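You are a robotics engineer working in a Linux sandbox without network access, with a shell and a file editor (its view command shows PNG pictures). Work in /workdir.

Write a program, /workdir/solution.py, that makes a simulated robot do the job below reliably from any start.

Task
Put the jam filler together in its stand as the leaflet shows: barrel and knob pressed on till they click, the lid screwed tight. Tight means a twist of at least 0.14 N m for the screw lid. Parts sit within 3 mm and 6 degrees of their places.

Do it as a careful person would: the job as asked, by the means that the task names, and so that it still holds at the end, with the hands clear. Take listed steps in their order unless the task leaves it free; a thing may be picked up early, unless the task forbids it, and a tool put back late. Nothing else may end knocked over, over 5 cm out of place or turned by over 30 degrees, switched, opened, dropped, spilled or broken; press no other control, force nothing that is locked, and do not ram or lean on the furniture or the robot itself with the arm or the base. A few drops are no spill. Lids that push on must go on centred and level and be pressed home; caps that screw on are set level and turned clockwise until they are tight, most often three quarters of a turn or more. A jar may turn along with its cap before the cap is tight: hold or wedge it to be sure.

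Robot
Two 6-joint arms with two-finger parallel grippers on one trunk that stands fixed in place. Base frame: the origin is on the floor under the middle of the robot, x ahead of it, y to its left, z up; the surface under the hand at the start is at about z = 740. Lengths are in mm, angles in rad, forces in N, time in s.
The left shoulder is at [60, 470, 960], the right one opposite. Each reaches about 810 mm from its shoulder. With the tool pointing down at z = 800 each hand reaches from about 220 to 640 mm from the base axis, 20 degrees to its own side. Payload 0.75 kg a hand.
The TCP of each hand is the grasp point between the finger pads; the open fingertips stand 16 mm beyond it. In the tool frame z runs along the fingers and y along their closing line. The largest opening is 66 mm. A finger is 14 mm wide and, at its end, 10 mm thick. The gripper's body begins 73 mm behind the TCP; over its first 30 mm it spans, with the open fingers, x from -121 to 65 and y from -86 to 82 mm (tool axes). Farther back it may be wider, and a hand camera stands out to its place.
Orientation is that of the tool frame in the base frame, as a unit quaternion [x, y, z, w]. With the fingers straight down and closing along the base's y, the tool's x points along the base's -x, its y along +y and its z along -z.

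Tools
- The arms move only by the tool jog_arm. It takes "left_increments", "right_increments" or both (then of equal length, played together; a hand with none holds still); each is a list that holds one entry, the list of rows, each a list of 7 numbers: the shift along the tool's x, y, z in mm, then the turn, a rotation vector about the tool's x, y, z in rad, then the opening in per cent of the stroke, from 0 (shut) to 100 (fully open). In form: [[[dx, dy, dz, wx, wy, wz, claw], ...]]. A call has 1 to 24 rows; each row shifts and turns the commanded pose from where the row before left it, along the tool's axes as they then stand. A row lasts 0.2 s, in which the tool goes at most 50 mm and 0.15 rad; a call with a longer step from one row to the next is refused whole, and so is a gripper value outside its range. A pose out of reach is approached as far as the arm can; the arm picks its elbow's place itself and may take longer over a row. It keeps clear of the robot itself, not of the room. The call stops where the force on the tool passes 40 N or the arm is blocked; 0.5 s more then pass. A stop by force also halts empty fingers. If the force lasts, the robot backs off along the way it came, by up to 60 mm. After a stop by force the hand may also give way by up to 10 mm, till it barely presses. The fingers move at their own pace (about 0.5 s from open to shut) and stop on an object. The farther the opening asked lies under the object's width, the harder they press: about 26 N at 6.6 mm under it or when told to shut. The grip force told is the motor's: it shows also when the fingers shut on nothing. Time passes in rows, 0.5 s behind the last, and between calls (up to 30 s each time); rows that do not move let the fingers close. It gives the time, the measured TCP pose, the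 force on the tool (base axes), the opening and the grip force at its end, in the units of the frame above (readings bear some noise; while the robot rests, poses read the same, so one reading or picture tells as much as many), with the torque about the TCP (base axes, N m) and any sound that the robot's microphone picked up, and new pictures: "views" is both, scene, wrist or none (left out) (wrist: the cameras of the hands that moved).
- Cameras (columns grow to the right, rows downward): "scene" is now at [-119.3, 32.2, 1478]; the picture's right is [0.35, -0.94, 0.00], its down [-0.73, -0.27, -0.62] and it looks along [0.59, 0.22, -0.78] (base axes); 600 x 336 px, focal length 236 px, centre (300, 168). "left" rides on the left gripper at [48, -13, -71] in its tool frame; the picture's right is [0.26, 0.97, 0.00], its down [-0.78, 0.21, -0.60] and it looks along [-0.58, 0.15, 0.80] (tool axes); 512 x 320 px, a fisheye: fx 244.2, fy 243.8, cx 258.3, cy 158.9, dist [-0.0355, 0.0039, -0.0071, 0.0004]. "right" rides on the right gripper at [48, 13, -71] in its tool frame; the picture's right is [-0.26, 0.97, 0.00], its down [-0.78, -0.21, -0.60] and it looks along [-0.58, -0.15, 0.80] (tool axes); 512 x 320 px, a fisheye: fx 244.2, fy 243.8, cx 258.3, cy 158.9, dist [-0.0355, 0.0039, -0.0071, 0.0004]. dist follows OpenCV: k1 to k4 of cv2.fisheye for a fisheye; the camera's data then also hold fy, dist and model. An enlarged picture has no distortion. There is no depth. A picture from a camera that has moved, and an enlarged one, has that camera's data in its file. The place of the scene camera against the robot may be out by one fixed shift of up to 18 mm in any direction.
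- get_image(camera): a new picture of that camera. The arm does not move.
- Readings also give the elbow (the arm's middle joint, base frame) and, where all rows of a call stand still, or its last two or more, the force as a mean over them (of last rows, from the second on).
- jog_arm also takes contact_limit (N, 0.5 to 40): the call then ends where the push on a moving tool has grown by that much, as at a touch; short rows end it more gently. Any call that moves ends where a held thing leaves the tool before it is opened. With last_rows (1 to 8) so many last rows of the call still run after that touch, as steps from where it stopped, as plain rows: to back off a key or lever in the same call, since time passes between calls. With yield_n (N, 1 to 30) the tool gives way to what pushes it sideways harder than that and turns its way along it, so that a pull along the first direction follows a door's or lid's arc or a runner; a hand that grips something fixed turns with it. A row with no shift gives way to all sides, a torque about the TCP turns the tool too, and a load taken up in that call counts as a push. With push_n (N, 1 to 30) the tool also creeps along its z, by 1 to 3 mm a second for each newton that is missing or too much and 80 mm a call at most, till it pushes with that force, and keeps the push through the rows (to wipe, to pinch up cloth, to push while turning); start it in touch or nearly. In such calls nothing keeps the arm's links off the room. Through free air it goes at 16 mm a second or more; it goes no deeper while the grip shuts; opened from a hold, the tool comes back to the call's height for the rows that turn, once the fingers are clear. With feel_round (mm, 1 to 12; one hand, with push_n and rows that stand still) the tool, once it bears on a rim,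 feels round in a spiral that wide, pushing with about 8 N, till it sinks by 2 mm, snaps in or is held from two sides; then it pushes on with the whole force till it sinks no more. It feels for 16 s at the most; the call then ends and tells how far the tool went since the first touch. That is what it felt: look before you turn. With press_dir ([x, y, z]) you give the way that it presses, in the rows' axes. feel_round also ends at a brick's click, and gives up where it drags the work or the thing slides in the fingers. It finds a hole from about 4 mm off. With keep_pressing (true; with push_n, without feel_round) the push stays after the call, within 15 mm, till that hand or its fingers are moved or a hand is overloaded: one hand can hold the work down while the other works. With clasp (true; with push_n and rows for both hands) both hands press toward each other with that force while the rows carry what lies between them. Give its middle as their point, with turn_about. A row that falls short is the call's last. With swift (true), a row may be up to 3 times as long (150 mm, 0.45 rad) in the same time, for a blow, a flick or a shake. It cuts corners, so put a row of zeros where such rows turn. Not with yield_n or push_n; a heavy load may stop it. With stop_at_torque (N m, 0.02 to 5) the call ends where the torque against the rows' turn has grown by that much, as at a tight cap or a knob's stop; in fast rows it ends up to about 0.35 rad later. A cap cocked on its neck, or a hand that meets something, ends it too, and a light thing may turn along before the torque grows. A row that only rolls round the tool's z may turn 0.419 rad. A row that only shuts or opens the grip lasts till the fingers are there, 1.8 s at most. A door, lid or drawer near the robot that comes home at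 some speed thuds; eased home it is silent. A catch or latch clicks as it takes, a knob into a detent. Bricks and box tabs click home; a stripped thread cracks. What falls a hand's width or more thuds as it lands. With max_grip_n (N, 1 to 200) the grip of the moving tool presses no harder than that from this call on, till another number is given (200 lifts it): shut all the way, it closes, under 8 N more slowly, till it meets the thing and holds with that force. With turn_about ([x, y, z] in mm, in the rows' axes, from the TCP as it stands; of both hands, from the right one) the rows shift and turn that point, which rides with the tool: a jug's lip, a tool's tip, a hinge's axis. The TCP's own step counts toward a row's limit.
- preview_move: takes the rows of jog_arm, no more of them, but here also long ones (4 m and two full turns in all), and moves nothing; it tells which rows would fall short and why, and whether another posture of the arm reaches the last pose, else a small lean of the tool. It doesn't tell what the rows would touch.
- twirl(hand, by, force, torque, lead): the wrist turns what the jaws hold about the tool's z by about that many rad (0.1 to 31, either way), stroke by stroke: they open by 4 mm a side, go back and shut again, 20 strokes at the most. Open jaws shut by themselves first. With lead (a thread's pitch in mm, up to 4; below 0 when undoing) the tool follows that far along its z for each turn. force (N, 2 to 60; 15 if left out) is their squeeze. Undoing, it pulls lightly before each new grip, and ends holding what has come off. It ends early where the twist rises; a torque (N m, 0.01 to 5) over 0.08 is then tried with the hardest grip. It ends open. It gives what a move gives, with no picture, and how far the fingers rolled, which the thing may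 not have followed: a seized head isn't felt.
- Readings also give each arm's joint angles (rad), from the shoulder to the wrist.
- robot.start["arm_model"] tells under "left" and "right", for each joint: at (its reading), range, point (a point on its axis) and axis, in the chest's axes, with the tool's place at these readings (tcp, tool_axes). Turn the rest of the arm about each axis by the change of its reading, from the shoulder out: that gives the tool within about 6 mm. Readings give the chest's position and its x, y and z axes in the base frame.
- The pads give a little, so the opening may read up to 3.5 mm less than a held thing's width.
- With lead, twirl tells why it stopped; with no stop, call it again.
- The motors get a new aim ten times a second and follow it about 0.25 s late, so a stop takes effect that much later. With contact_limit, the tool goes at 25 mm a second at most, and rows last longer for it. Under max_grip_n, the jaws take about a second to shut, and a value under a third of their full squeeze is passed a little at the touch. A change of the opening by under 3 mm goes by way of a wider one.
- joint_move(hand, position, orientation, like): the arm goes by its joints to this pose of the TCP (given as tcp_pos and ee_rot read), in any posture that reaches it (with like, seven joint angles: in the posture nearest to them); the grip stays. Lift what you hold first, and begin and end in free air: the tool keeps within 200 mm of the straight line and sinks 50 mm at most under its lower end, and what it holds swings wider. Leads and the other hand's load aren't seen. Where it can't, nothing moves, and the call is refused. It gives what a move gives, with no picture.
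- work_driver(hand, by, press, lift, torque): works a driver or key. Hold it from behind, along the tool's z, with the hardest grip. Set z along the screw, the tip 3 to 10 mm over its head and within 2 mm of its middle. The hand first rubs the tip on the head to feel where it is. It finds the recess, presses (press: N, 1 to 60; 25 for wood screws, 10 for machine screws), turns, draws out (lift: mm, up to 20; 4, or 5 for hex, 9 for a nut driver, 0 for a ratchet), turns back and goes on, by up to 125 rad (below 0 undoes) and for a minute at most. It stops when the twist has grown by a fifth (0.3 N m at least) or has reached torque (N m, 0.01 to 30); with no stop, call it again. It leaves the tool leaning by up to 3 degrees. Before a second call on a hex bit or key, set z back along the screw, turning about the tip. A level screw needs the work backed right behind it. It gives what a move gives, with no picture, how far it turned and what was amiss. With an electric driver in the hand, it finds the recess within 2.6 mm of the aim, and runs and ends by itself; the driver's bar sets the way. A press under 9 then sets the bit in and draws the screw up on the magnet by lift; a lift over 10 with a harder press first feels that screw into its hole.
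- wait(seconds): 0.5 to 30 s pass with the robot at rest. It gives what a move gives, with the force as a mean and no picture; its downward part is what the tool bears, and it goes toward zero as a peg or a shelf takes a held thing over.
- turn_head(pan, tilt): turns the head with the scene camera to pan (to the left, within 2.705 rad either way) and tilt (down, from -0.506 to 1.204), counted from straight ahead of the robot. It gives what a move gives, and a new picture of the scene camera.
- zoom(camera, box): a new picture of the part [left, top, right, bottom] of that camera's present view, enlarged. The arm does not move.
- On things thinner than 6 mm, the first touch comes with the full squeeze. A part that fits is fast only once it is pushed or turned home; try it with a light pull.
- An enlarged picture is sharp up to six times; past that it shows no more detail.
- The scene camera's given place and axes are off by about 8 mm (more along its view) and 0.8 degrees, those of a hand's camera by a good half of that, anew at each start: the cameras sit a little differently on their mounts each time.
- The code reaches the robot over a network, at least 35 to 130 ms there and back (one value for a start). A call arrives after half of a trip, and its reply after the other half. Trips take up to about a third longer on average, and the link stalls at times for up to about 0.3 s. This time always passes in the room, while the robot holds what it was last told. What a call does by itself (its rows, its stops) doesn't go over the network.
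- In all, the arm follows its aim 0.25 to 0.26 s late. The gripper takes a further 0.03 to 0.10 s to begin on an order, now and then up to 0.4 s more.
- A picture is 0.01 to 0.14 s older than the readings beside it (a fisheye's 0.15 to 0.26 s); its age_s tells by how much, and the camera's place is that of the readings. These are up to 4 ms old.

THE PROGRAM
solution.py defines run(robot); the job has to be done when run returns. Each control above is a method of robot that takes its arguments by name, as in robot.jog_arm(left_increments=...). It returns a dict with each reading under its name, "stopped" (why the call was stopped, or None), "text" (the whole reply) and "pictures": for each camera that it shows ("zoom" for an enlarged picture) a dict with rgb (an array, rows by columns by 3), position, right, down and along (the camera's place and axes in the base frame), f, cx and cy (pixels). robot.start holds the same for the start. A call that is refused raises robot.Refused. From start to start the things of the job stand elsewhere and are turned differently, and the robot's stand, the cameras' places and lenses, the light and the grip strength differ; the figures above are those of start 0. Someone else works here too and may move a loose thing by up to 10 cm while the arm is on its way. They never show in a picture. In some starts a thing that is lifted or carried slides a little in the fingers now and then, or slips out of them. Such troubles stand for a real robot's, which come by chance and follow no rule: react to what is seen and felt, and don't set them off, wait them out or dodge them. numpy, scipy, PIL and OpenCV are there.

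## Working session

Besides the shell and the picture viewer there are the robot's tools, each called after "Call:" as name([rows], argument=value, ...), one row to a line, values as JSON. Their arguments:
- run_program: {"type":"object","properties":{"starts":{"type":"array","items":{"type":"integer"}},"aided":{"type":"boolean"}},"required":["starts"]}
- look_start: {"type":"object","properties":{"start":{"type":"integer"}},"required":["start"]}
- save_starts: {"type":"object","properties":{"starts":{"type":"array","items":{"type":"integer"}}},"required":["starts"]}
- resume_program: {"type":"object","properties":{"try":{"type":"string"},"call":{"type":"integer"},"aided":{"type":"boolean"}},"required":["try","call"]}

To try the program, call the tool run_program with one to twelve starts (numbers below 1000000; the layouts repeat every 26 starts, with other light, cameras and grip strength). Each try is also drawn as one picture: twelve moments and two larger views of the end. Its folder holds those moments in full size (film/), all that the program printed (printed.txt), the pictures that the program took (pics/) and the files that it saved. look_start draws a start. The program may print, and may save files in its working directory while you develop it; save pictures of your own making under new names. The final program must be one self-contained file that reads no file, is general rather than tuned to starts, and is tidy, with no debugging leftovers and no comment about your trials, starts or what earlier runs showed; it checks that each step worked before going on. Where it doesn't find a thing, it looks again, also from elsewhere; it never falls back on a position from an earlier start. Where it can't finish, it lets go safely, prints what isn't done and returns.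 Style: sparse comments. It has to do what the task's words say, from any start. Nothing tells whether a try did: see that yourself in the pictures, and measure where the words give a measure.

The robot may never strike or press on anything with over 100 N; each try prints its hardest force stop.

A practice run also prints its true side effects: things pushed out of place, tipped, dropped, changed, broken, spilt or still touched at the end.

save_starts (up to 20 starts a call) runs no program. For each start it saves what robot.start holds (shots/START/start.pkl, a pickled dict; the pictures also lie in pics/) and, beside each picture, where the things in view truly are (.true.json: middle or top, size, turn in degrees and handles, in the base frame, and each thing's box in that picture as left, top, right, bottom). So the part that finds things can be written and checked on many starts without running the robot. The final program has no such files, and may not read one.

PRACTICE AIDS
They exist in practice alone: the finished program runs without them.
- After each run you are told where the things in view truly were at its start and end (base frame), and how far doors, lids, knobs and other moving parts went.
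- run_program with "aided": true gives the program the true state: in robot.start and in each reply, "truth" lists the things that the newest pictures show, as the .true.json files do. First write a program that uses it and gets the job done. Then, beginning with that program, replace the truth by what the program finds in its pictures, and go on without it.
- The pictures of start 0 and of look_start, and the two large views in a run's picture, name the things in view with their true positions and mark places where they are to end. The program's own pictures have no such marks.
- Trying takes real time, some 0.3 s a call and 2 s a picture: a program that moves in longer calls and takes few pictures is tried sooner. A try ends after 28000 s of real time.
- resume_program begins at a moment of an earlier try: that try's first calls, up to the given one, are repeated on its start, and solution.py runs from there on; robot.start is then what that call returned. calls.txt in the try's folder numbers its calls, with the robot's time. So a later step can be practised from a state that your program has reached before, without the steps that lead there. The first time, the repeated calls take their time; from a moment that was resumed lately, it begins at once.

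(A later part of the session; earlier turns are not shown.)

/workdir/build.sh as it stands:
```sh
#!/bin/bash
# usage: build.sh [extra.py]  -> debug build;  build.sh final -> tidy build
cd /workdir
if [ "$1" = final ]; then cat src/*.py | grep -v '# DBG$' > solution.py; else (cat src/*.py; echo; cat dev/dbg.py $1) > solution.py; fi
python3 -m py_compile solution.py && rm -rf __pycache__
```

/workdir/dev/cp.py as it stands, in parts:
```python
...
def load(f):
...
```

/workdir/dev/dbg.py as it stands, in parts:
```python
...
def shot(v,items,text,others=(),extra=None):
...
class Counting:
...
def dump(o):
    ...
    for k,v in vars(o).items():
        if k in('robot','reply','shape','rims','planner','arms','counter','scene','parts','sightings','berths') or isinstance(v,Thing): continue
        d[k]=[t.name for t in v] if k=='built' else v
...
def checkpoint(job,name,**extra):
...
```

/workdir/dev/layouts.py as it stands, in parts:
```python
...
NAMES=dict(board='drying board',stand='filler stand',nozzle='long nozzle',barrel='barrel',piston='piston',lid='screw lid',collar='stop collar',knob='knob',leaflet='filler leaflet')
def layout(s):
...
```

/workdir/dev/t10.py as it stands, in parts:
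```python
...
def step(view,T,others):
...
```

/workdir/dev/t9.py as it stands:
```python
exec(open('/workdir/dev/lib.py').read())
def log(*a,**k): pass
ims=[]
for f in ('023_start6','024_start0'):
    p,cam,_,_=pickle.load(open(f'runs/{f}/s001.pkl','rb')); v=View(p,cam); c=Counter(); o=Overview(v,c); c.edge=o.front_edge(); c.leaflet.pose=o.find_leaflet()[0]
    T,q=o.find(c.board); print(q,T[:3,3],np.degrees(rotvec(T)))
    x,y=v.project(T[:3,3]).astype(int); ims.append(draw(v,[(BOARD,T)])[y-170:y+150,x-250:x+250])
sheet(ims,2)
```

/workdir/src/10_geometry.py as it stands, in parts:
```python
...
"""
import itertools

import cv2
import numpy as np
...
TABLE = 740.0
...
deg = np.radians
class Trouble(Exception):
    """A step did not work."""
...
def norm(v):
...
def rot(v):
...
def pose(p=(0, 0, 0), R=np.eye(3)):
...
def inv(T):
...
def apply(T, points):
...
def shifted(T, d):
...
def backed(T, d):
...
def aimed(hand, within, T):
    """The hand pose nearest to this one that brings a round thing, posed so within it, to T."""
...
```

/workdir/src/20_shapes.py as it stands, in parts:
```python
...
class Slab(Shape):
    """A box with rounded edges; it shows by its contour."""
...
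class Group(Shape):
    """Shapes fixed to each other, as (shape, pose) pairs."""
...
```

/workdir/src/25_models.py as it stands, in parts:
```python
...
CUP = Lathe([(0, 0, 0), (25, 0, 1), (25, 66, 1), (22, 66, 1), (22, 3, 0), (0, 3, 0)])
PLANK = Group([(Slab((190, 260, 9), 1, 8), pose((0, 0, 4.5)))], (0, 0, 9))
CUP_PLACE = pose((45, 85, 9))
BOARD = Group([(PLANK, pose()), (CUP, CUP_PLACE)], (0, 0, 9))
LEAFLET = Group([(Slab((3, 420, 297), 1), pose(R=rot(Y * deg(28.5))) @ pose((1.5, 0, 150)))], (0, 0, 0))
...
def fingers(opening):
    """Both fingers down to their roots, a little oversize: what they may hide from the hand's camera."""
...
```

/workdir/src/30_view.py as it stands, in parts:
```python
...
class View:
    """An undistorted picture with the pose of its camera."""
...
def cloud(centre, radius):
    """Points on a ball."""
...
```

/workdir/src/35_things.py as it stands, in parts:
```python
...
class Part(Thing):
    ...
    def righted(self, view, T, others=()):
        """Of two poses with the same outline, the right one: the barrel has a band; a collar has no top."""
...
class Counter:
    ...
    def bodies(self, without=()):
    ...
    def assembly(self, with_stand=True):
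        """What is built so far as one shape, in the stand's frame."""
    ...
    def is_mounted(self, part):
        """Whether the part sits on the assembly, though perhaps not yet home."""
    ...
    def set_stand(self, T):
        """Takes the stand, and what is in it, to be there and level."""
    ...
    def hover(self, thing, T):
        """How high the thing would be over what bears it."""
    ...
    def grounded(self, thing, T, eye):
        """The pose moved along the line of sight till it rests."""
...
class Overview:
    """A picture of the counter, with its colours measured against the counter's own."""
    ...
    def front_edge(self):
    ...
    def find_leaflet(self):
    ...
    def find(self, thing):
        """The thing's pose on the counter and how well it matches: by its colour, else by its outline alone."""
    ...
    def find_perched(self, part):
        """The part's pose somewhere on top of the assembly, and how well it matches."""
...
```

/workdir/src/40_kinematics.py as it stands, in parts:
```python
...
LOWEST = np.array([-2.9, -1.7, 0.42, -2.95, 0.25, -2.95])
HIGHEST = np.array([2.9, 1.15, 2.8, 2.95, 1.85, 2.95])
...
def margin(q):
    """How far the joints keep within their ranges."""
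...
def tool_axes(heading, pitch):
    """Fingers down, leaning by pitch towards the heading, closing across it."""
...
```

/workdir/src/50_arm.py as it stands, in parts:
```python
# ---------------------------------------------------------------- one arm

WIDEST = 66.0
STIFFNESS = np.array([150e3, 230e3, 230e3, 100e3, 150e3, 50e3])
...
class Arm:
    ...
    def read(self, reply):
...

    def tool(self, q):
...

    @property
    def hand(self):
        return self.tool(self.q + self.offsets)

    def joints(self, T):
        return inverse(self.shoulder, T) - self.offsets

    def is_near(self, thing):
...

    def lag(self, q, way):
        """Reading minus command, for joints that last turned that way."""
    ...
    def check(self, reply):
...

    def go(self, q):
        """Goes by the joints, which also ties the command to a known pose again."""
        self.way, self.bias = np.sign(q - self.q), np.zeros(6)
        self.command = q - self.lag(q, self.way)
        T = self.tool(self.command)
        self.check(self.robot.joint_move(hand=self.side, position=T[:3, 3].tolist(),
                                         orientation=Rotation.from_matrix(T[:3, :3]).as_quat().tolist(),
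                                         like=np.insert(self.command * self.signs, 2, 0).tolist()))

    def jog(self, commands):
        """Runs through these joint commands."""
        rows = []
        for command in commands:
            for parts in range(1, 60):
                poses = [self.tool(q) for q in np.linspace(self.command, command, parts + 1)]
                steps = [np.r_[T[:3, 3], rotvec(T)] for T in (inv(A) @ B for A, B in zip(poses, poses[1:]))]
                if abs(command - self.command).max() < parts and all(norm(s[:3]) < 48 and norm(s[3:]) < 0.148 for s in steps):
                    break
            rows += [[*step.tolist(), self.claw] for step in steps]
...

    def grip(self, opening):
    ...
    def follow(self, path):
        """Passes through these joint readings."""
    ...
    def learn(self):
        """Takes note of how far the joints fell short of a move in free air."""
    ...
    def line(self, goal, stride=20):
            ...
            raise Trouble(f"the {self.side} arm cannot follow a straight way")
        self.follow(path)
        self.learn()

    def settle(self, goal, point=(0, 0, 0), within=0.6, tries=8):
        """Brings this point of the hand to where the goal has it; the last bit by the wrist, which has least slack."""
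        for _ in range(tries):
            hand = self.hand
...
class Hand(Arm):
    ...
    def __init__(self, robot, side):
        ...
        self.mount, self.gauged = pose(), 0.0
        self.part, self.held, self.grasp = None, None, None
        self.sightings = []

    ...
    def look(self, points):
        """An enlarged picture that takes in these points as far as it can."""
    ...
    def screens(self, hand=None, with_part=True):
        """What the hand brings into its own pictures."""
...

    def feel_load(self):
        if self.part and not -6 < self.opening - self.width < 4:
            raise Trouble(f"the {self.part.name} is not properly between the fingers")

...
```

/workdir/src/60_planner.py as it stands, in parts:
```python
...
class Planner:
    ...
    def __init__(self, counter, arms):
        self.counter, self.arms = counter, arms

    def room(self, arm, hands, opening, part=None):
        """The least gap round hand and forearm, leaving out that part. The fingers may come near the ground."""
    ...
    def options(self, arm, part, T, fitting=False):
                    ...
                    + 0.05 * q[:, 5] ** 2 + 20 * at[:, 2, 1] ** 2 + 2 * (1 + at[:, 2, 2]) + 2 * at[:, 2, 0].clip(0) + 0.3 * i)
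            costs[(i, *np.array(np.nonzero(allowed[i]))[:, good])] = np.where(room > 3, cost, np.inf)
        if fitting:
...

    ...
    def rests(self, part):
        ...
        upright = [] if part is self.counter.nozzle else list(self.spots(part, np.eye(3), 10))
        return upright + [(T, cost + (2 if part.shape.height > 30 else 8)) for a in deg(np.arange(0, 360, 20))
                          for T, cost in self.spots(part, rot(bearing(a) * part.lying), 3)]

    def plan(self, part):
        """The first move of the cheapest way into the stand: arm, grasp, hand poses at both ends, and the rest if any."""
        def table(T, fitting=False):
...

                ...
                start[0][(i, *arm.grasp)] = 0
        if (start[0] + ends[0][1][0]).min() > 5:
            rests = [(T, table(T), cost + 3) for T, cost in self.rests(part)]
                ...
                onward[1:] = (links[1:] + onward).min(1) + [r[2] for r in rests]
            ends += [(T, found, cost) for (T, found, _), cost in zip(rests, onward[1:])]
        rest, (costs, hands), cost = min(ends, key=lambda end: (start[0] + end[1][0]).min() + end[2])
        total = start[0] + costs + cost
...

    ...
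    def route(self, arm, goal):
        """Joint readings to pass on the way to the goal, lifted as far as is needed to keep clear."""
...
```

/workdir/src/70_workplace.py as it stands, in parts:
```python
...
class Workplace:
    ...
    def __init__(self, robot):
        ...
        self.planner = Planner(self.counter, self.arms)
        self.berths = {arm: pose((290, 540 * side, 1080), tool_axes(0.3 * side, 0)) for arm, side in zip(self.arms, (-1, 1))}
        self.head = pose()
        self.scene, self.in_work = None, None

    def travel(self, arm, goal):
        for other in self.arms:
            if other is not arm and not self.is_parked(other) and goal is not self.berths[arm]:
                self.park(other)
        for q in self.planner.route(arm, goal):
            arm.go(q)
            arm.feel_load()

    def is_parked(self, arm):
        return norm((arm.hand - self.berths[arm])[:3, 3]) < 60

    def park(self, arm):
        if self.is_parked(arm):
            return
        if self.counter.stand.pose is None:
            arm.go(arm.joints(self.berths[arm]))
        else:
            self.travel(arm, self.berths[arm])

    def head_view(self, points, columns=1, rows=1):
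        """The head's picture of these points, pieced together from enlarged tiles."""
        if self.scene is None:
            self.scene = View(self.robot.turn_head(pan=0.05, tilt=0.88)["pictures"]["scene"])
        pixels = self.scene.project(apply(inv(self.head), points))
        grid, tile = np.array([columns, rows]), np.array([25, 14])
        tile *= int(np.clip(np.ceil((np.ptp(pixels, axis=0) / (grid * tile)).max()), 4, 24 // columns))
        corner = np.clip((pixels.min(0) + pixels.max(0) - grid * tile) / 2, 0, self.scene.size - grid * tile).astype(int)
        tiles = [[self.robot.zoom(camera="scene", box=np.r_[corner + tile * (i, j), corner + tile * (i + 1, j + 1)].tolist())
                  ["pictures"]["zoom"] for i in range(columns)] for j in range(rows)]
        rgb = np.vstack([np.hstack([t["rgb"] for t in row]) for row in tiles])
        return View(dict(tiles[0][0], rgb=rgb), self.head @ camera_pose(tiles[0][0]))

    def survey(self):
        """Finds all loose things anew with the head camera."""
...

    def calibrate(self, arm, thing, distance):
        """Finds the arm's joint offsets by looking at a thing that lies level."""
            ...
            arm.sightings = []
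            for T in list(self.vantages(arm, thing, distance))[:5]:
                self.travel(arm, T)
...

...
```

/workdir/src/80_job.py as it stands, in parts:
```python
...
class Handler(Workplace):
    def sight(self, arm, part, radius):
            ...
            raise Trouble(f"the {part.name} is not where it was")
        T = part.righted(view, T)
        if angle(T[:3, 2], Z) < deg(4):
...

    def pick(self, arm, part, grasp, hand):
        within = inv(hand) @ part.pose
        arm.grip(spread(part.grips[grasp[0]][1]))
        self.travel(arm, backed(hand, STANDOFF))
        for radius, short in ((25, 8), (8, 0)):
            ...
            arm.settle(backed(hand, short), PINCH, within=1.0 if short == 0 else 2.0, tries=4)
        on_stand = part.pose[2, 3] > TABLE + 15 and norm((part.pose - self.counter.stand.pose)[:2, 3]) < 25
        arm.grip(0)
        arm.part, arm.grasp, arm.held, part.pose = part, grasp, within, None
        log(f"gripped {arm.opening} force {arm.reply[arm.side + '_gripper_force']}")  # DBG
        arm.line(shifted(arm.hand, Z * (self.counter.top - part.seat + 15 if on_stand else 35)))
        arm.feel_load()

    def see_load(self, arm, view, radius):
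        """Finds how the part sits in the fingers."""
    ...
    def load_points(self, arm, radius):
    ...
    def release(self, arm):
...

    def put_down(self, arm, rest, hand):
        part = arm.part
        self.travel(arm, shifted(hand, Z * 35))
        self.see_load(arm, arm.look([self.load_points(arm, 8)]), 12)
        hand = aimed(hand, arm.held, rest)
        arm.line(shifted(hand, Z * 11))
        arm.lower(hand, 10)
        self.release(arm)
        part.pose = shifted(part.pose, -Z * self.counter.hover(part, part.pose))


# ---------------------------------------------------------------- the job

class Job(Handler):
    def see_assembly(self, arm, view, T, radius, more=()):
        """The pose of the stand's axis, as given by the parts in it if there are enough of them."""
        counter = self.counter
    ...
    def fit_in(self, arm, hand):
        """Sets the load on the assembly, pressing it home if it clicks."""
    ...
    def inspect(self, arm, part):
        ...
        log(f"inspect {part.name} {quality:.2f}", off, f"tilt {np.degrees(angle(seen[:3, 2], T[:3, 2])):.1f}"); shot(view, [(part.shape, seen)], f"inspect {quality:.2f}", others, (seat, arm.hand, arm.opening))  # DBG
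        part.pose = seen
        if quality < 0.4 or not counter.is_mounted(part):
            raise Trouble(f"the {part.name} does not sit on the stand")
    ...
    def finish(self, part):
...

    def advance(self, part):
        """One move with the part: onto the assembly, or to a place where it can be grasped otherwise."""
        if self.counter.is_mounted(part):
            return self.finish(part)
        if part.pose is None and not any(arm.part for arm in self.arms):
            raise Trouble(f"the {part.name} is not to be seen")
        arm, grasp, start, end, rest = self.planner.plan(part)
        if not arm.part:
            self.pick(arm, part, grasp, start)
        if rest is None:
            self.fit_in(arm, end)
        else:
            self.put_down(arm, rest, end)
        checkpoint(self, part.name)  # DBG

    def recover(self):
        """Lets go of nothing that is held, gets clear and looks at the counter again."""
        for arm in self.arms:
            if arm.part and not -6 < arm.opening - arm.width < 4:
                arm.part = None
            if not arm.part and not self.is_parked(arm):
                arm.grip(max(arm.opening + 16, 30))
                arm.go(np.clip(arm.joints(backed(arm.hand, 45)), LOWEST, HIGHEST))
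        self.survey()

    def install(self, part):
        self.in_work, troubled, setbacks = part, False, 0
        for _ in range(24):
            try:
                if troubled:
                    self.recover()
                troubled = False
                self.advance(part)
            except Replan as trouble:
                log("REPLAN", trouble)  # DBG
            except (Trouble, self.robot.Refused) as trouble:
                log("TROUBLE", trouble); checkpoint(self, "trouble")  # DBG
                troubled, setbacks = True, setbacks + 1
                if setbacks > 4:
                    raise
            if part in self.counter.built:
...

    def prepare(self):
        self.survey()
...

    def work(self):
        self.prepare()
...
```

View /tmp/a.png

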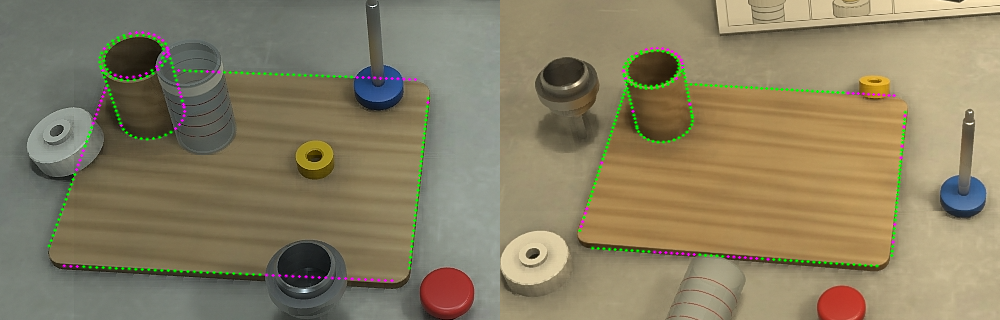

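```bash
cd /workdir && cat > dev/ed.py <<'EOF'
def sub(f,old,new,cnt=1):
    f='/workdir/src/'+f; s=open(f).read(); assert s.count(old)>=1,(f,old[:70]); open(f,'w').write(s.replace(old,new,cnt))
def between(f,a,b,new):
    f='/workdir/src/'+f; s=open(f).read(); i=s.index(a); j=s.index(b,i) if b else len(s); open(f,'w').write(s[:i]+new+s[j:])
EOF
python3 - <<'EOF'
exec(open('/workdir/dev/ed.py').read())
sub('25_models.py','''PLANK = Group([(Slab((190, 260, 9), 1, 8), pose((0, 0, 4.5)))], (0, 0, 9))
''','')
sub('25_models.py','''BOARD = Group([(PLANK, pose()), (CUP, CUP_PLACE)], (0, 0, 9))''','''BOARD = Group([(Slab((190, 260, 9), 1, 8), pose((0, 0, 4.5))), (Slab((189.4, 259.4, 0.2), 0.1, 9), pose(8.7 * Z)),
               (CUP, CUP_PLACE)], (0, 0, 9))''')
f='50_arm.py'
between(f,'    def go(self, q):','    def jog(self','''    def go(self, q):
        """Goes by the joints, which also ties the command to a known pose again."""
        self.way, self.bias = np.sign(q - self.q), np.zeros(6)
        goal = q - self.lag(q, self.way)
        for command in np.linspace(self.command, goal, int(abs(goal - self.command).max() / 1.7) + 2)[1:]:
            T = self.tool(command)
            try:
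                reply = self.robot.joint_move(hand=self.side, position=T[:3, 3].tolist(),
                                              orientation=Rotation.from_matrix(T[:3, :3]).as_quat().tolist(),
                                              like=np.insert(command * self.signs, 2, 0).tolist())
            except self.robot.Refused:
                log("NOTE refused", self.command, command)  # DBG
                self.jog([command])
            else:
                self.command = command
                self.check(reply)

''')
sub(f,'''            self.follow(path)
            self.learn()

    def lower(''','''            self.follow(path)
            self.learn()
        if norm(apply(goal, point) - apply(self.hand, point)) > 6:
            raise Trouble(f"the {self.side} hand does not get to its place")

    def lower(''')
sub(f,'''        self.part, self.held, self.grasp = None, None, None
''','''        self.part, self.held, self.grasp, self.mishaps = None, None, None, 0
''')
sub(f,'''    def feel_load(self):
        if self.part and not -6 < self.opening - self.width < 4:
''','''    @property
    def has_lost(self):
        return self.part is not None and not -6 < self.opening - self.width < 4

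    def feel_load(self):
        if self.has_lost:
''')
f='60_planner.py'
sub(f,'''        self.counter, self.arms = counter, arms
''','''        self.counter, self.arms = counter, arms
        self.failed = []
''')
sub(f,'''            costs[(i, *np.array''','''            cost += sum(2.5 * (np.einsum("nij,ij->n", at[:, :3, :3], R) > 2.85) for R in self.failed)
            costs[(i, *np.array''')
sub(f,'''    def plan(self, part):
        """The first move of the cheapest way into the stand: arm, grasp, hand poses at both ends, and the rest if any."""''','''    def plan(self, part, aside=False):
        """The first move of the cheapest way into the stand: arm, grasp, hand poses at both ends, and the rest if any.

        With aside, the move ends on the counter in any case.
        """''')
sub(f,'''        if (start[0] + ends[0][1][0]).min() > 5:''','''        if aside or (start[0] + ends[0][1][0]).min() > 5:''')
sub(f,'''            ends += [(T, found, cost) for (T, found, _), cost in zip(rests, onward[1:])]
''','''            ends = ends[aside:] + [(T, found, min(cost, 50) if aside else cost) for (T, found, _), cost in zip(rests, onward[1:])]
''')
sub(f,'''        return upright + [(T, cost + (2 if part.shape.height > 30 else 8)) for a''','''        return upright + [(T, cost + (2 if part.shape.height > 30 else 8) + 0.5 * np.cos(a) ** 2) for a''')
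f='70_workplace.py'
between(f,'        self.berths = {','    def head_view','''        self.head = pose()
        self.scene, self.in_work = None, None

    def berth(self, arm):
        """Where the hand waits, out of the head's view of the counter; with a load, over the counter."""
        side = np.sign(arm.shoulder[1])
        if arm.part:
            return pose((450, 170 * side, 1045), tool_axes(-0.65 * side, 0.4))
        return pose((290, 540 * side, 1080), tool_axes(0.3 * side, 0))

    def move(self, arm, goal):
        for q in self.planner.route(arm, goal):
            arm.go(q)
            arm.feel_load()

    def travel(self, arm, goal):
        for other in self.arms:
            if other is not arm:
                self.park(other)
        self.move(arm, goal)

    def is_parked(self, arm):
        return norm((arm.hand - self.berth(arm))[:3, 3]) < 60

    def park(self, arm):
        if self.is_parked(arm):
            return
        if self.counter.stand.pose is None:
            arm.go(arm.joints(self.berth(arm)))
        else:
            self.move(arm, self.berth(arm))

''')
between(f,'    def head_view(self','        pixels = self.scene.project','''    def turn_head(self, pan):
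        self.scene = View(self.robot.turn_head(pan=pan, tilt=0.88)["pictures"]["scene"])

    def head_view(self, points, columns=1, rows=1):
        """The head's picture of these points, pieced together from enlarged tiles."""
''')
between(f,'    def survey(self):','    def calibrate(self','''    def map_counter(self):
        """Finds the counter's edge, the leaflet, the board and the stand. Gives the picture in which it did."""
        counter = self.counter
        known = [part.pose for part in counter.parts]
        for pan in (0.05, 0.3, -0.2):
            self.turn_head(pan)
            view = self.head_view([(x, y, z) for x, z in ((230, TABLE), (720, 850)) for y in (-380, 570)], 3, 2)
            overview = Overview(view, counter)
            if counter.edge is None:
                counter.edge = overview.front_edge()
                counter.leaflet.pose = overview.find_leaflet()[0]
            for part in counter.parts:
                part.pose = None
            found = []
            for thing in (counter.board, counter.stand):
                T, quality = overview.find(thing)
                log("survey", thing.name, f"{quality:.2f}", None if T is None else T[:3, 3])  # DBG
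                if quality > 0.33:
                    found.append(thing)
                    thing.pose = counter.grounded(thing, T, view.eye)
                    thing.glimpse = apply(inv(self.head), [view.eye, apply(T, thing.shape.centre)])
            if len(found) == 2:
                counter.set_stand(counter.stand.pose)
                return overview
        for part, T in zip(counter.parts, known):
            part.pose = T
        raise Trouble("the stand or the board is not to be seen")

    def locate(self, part, overview):
        """Looks for the part in that picture: on the counter and, if it is being fitted, on the assembly."""
        T, quality = overview.find(part)
        if quality > 0.45:
            part.pose = self.counter.grounded(part, part.righted(overview.view, T), overview.view.eye)
        if part is self.in_work and quality < 0.7:
            T, match = overview.find_perched(part)
            log("  on the stand?", f"{match:.2f}")  # DBG
            if match > max(quality, 0.5):
                part.pose = T
        log("survey", part.name, f"{quality:.2f}", None if part.pose is None else (apply(part.pose, part.shape.centre), round(np.degrees(part.tilt))))  # DBG

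    def survey(self):
        """Finds all loose things anew with the head camera."""
        counter = self.counter
        for arm in sorted(self.arms, key=lambda arm: arm.part is not None):
            self.park(arm)
        overview = self.map_counter()
        for part in (counter.knob, counter.collar, counter.piston, counter.lid, counter.nozzle, counter.barrel):
            if part not in counter.built and all(arm.part is not part for arm in self.arms):
                self.locate(part, overview)
        shot(overview.view, counter.bodies(), "survey")  # DBG

    def seek(self, part):
        """Looks over the counter with the hands' cameras, beginning behind the stand."""
        behind = self.counter.stand.pose[:3, 3] + (70, -40, 0)
        spots = [np.array([x, y, TABLE]) for x in (350, 560) for y in (-330, -90, 150, 390)]
        for spot in [behind] + sorted(spots, key=lambda spot: norm(spot - behind)):
            for arm in sorted(self.arms, key=lambda arm: norm(arm.shoulder - spot)):
                if (T := next(self.vantages(arm, spot, 380), None)) is not None:
                    arm.grip(WIDEST)
                    self.travel(arm, T)
                    view = arm.look([cloud(spot, 260)])
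                    log("SEEK", part.name, arm.side, spot)  # DBG
                    self.locate(part, Overview(view, self.counter, arm.screens()))
                    shot(view, self.counter.bodies(), "seek", arm.screens())  # DBG
                    if part.pose is not None:
                        return
                    break
        raise Trouble(f"the {part.name} is not to be seen")

    def vantages(self, arm, centre, distance):
        """Hand poses, turned in different ways, whose camera sees this point from that distance."""
        heading = np.arctan2(*(centre - arm.shoulder)[1::-1])
        camera = arm.lens[:3, 3] + distance * np.array([-0.34, 0, 0.94])
        for turn, pitch, roll in deg([(0, 12, 0), (30, 28, -45), (-30, 28, 45), (0, 38, 0), (0, 20, 70), (0, 20, -70), (0, 25, 0)]):
            R = tool_axes(heading + turn, pitch) @ rot(Z * roll)
            T = pose(centre - R @ camera, R)
            if margin(arm.joints(T)) > 0.05 and self.planner.room(arm, T, WIDEST) > 45:
                yield T

''')
sub(f,'list(self.vantages(arm, thing, distance))[:5]','list(self.vantages(arm, apply(thing.pose, thing.shape.centre), distance))[:5]')
f='80_job.py'
sub(f,'T = part.righted(view, T)','T = part.righted(view, T, others)')
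sub(f,'''        within = inv(hand) @ part.pose
''','''        within = inv(hand) @ part.pose
        self.planner.failed.append(hand[:3, :3])
''')
sub(f,'''[:2, 3]) < 25
        arm.grip(0)
        arm.part, arm.grasp, arm.held, part.pose = part, grasp, within, None
''','''[:2, 3]) < 40
        arm.grip(0)
        arm.part, arm.grasp, arm.held, arm.mishaps, part.pose = part, grasp, within, 0, None
''')
sub(f,'''else 35)))
        arm.feel_load()
''','''else 35)))
        arm.feel_load()
        self.planner.failed.pop()
''')
between(f,'    def put_down(self','\n\n# ----------','''    def put_down(self, arm, rest, hand):
        """Sets the load on the counter; by touch alone if it cannot be made out in the fingers."""
        part, doubt = arm.part, 8
        self.travel(arm, shifted(hand, Z * 35))
        try:
            self.see_load(arm, arm.look([self.load_points(arm, 8)]), 12)
        except Trouble:
            doubt = 30
        hand = aimed(hand, arm.held, rest)
        arm.line(shifted(hand, Z * (doubt + 3)))
        if arm.lower(hand, 10) > doubt:
            self.planner.failed.append(hand[:3, :3])
            raise Trouble(f"the {part.name} does not come down on the counter")
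        self.release(arm)
        part.pose = shifted(part.pose, -Z * self.counter.hover(part, part.pose))
''')
sub(f,'''        part.pose = seen
''','''        part.pose = seen if part.clicked else part.righted(view, seen, others)
''')
between(f,'    def advance(self','    def prepare(self','''    def advance(self, part):
        """One move with the part: onto the assembly, or to a place where it can be grasped otherwise."""
        if part.pose is None and not any(arm.part for arm in self.arms):
            self.seek(part)
        if self.counter.is_mounted(part):
            return self.finish(part)
        arm, grasp, start, end, rest = self.planner.plan(part, any(arm.part and arm.mishaps > 1 for arm in self.arms))
        if not arm.part:
            self.pick(arm, part, grasp, start)
        if rest is None:
            self.fit_in(arm, end)
        else:
            self.put_down(arm, rest, end)
        checkpoint(self, part.name)  # DBG

    def recover(self):
        """Lets go of nothing that is held, gets clear and looks at the counter again."""
        for arm in self.arms:
            arm.read(self.robot.wait(seconds=1))
            arm.mishaps += 1
            if arm.has_lost:
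                arm.part = None
            if not arm.part and not self.is_parked(arm):
                arm.grip(max(arm.opening + 16, 30))
                arm.go(np.clip(arm.joints(backed(arm.hand, 45)), LOWEST, HIGHEST))
        self.survey()

    def install(self, part):
        self.in_work, self.planner.failed, troubled, setbacks = part, [], False, 0
        for _ in range(30):
            try:
                if troubled:
                    self.recover()
                troubled = False
                self.advance(part)
            except Replan as trouble:
                log("REPLAN", trouble)  # DBG
                self.planner.failed.pop()
            except (Trouble, self.robot.Refused) as trouble:
                log("TROUBLE", trouble); checkpoint(self, "trouble")  # DBG
                troubled, setbacks = True, setbacks + 1
                if setbacks > 7:
                    raise
            if part in self.counter.built:
                return
        raise Trouble(f"the {part.name} takes too many moves")

''')
EOF
sed -i "s/'sightings','berths')/'sightings')/" dev/dbg.py; python3 dev/t9.py; OMP_NUM_THREADS=1 python3 dev/t6.py 0 5 7 8 12 13 > /tmp/o1 2>&1 & OMP_NUM_THREADS=1 python3 dev/t6.py 4 9 16 17 18 20 21 22 25 > /tmp/o2 2>&1; wait; cat /tmp/o1 /tmp/o2
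```

```text
0.645582079034892 [432.57 202.17 768.35] [ 1.09 -1.36 -0.4 ]
0.7674400244281836 [529.78 156.35 728.02] [ 0.22 -0.65 -2.72]
 0 no:L40(0.8+4.7)  ba:L-90(0.0+0.1)~L60(1.5+2.0)>R10(0.1+0.1)  pi:R20(0.2+1.7)  li:L20(0.4+0.2)>R20(0.3+2.0)  co:L60(2.3+5.6)>L20(0.2+0.2)>R10(0.2+1.9)  kn:R20(0.5+0.2)   28s
 5 no:L70(3.0+0.2)~R40(1.6+3.7)  ba:L0(0.0+0.0)>R10(0.1+0.1)  pi:L20(0.1+0.1)>R10(0.0+1.6)  li:L0(0.0+0.1)>R20(0.2+2.0)  co:R30(1.6+2.2)  kn:R30(1.5+0.3)   23s
 7 no:L30(0.5+3.6)  ba:L110(1.7+1.1)~L70(1.8+3.1)>R20(0.6+0.2)  pi:R10(0.1+1.5)  li:L0(0.0+0.2)>R10(0.1+2.1)  co:L0(0.0+0.0)>R20(0.2+1.9)  kn:L20(0.4+0.3)>R20(0.2+0.2)   26s
 8 no:L40(0.9+1.7)~R40(2.4+3.8)  ba:L0(0.0+0.1)>R10(0.0+0.1)  pi:L120(3.1+0.8)~R70(2.5+2.3)>R10(0.0+1.6)  li:L10(0.2+0.1)>R10(0.1+2.1)  co:R30(2.8+2.2)  kn:R20(0.3+0.2)   30s
12 no:L70(2.2+0.2)~R40(2.1+3.8)  ba:L120(2.4+1.0)~R70(1.0+2.3)>R10(0.0+0.1)  pi:R20(0.4+1.7)  li:L0(0.0+0.0)>R20(0.2+2.0)  co:R20(0.5+1.9)  kn:L0(0.0+0.0)>R20(0.3+0.2)   35s
13 no:L30(0.5+5.6)~R30(4.2+3.3)  ba:L10(0.1+0.3)>R10(0.0+0.1)  pi:R10(0.0+1.5)  li:L0(0.0+0.0)>R20(0.3+2.0)  co:L20(0.4+0.2)>R10(0.1+1.9)  kn:L30(0.9+0.5)>R20(0.2+0.2)   23s
 4 no:L50(1.9+2.7)~R40(2.8+3.7)  ba:L20(0.2+0.2)>R10(0.0+0.1)  pi:L-110(0.7+1.1)~L70(1.8+2.6)>R10(0.0+1.7)  li:R30(2.5+2.3)  co:L20(0.3+0.4)>R10(0.1+1.9)  kn:R30(0.7+0.3)   25s
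 9 no:L-30(1.7+1.8)~R40(2.6+3.7)  ba:L0(0.0+0.0)>R10(0.0+0.1)  pi:L20(0.2+0.1)>R10(0.0+1.7)  li:R30(1.4+2.3)  co:R30(0.9+2.2)  kn:R20(0.3+0.2)   21s
16 no:L70(2.3+0.7)~R40(1.7+3.7)  ba:L10(0.2+0.1)>R10(0.1+0.1)  pi:L10(0.1+0.0)>R20(0.1+1.7)  li:L10(0.1+0.2)>R20(0.2+2.0)  co:R30(1.2+2.2)  kn:R30(1.8+0.3)   22s
17 no:L-30(1.3+1.0)~R40(2.2+3.8)  ba:L20(0.2+0.1)>R10(0.0+0.1)  pi:L0(0.0+0.0)>R10(0.0+1.8)  li:L10(0.1+0.1)>R20(0.2+2.0)  co:L10(0.0+0.1)>R20(0.2+1.9)  kn:L10(0.1+0.1)>R20(0.2+0.2)   33s
18 no:L60(4.4+1.8)~R40(1.5+3.7)  ba:L0(0.0+0.0)>R10(0.1+0.1)  pi:L10(0.0+0.0)>R10(0.0+1.6)  li:L20(0.2+0.2)>R20(0.2+2.0)  co:R30(0.9+2.2)  kn:R20(1.2+0.2)   21s
20 no:L70(4.1+0.2)~R40(1.6+3.8)  ba:L0(0.0+0.0)>R10(0.0+0.1)  pi:L0(0.0+0.0)>R10(0.0+1.5)  li:R30(2.5+2.4)  co:L10(0.3+0.0)>R10(0.1+1.9)  kn:R20(0.2+0.2)   21s
21 no:L-30(1.6+1.1)~R40(1.6+3.8)  ba:L10(0.0+0.1)>R10(0.0+0.1)  pi:R20(0.8+1.7)  li:R20(0.5+2.0)  co:R30(1.3+2.2)  kn:L10(0.8+0.0)>R20(0.2+0.2)   19s
22 no:R30(0.8+3.1)  ba:L110(0.7+0.2)~R60(1.7+1.7)>R10(0.0+0.1)  pi:L70(1.7+2.2)>R20(0.2+1.7)  li:L0(0.1+0.2)>R20(0.3+2.0)  co:L20(0.6+0.2)>R20(0.2+1.9)  kn:R30(1.0+0.3)   23s
25 no:L-30(1.6+1.1)~R40(2.2+3.7)  ba:L10(0.0+0.1)>R10(0.0+0.1)  pi:L10(0.1+0.0)>R20(0.1+1.7)  li:L20(0.3+0.2)>R20(0.2+2.0)  co:L10(0.1+0.0)>R20(0.4+1.9)  kn:R30(1.5+0.3)   20s
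```

```bash
cd /workdir && python3 - <<'EOF'
import sys; sys.path.insert(0,'dev')
from layouts import *
import collections
for k,n in NAMES.items():
    c=collections.defaultdict(list)
    for s in range(26):
        t=layout(s).get(n)
        if t: c[tuple(t['size'])].append(s)
    print(k,{a:(b if len(b)<8 else len(b)) for a,b in c.items()})
print(layout(6)['drying board'])
EOF
grep -h 'survey board\|survey stand\|calibrate left' runs/023_start6/log.txt | head -6;  for s in 0 2 4 5 7 8 12 13 18 22 25; do grep -h 'survey board\|survey stand' runs/024_start$s/log.txt | head -2 | awk '{printf "%s ", $NF}'; echo -n '| '; done
```

```text
board {(260.0, 190.0, 75.0): 26}
stand {(120.0, 135.0, 85.0): 26}
nozzle {(52.0, 52.0, 82.0): 26}
barrel {(46.0, 46.0, 80.0): 26}
piston {(39.0, 39.0, 113.0): 26}
lid {(54.0, 54.0, 22.0): 26}
collar {(28.0, 28.0, 12.0): 26}
knob {(38.0, 38.0, 23.0): 26}
leaflet {(420.0, 193.0, 265.0): 9}
{'name': 'drying board', 'centre': [440.0, 200.0, 777.0], 'size': [260.0, 190.0, 75.0], 'yaw': -90.0, 'tilt': 0, 'foot_top_z': [740.0, 815.0], 'box': [357, 28, 470, 108]}
 survey board 0.49 [435.  202.8 768.5]
 survey stand 0.82 [ 400.9 -103.   765.2]
 calibrate left 0.73 [-12.2 -12.   -3.1] [ 0.8 -0.5 -0.4]
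 calibrate left 0.71 [-3.1 -5.5  6. ] [-0.4 -0.3  0.2]
 calibrate left 0.65 [-2.9  0.4 -0.3] [ 0.2 -0.4 -0.9]
 survey board 0.58 [433.5 204.7 757.8]
727.4] 727.8] | ] 740.3] | 721.1] 725.3] | ] 749.3] | 744.1] ] | 729.9] 737.7] | ] 752.1] | 739.2] 744.4] | 741.3] 743.8] | ] 741.9] | ] 740.4] | 
```

```bash
cd /workdir && python3 - <<'EOF'
exec(open('/workdir/dev/ed.py').read())
f='80_job.py'
between(f,'    def recover(self):','    def install(self','''    def get_clear(self, arm):
        """Backs an empty hand off what it may be touching. A hand with a load keeps it."""
        arm.read(self.robot.wait(seconds=1))
        arm.mishaps += 1
        if arm.has_lost:
            arm.part = None
        if not arm.part and not self.is_parked(arm):
            arm.grip(max(arm.opening + 16, 30))
            arm.go(np.clip(arm.joints(backed(arm.hand, 45)), LOWEST, HIGHEST))

''')
sub(f,'''                    self.recover()
''','''                    for arm in self.arms:
                        self.get_clear(arm)
                    self.survey()
''')
between(f,'    def work(self):',None,'''    def confirm(self):
        """A last look, with the hands away, at the whole filler in its stand."""
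        shape, T = self.counter.assembly(), self.counter.stand.pose
        view = self.head_view(cloud(apply(T, Z * 115), 150))
        seen, quality = view.find(shape, T, 25, slack=(20, 0.02))
        log(f"confirm {quality:.2f}", (seen - T)[:3, 3]); shot(view, [(shape, seen)], f"confirm {quality:.2f}")  # DBG
        if quality < 0.35:
            raise Trouble("the finished filler cannot be made out in the stand")

    def work(self):
        self.prepare()
        for part in self.counter.parts:
            self.install(part)
        for arm in self.arms:
            self.park(arm)
        self.confirm()

    def withdraw(self):
        """Puts down what is held and takes the hands away, as far as that can be done."""
        for arm in sorted(self.arms, key=lambda arm: arm.part is None):
            for _ in range(3):
                with suppress(Trouble, self.robot.Refused):
                    self.get_clear(arm)
                    if arm.part:
                        *_, hand, rest = self.planner.plan(arm.part, aside=True)
                        self.put_down(arm, rest, hand)
                    self.park(arm)
                    break


def run(robot):
    robot = Counting(robot)  # DBG
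    job = Job(robot)
    try:
        job.work()
        print("The jam filler is put together.")
        log("DONE")  # DBG
    except Exception as trouble:
        log(traceback.format_exc())  # DBG
        left = [part.name for part in job.counter.parts if part not in job.counter.built]
        print(f"Stopped, as {trouble}. Not fitted: {', '.join(left) or 'nothing'}.")
        job.withdraw()
''')
sub('10_geometry.py','import itertools\n','import itertools\nfrom contextlib import suppress\n')
EOF
./build.sh
```

```text
(no output)
```

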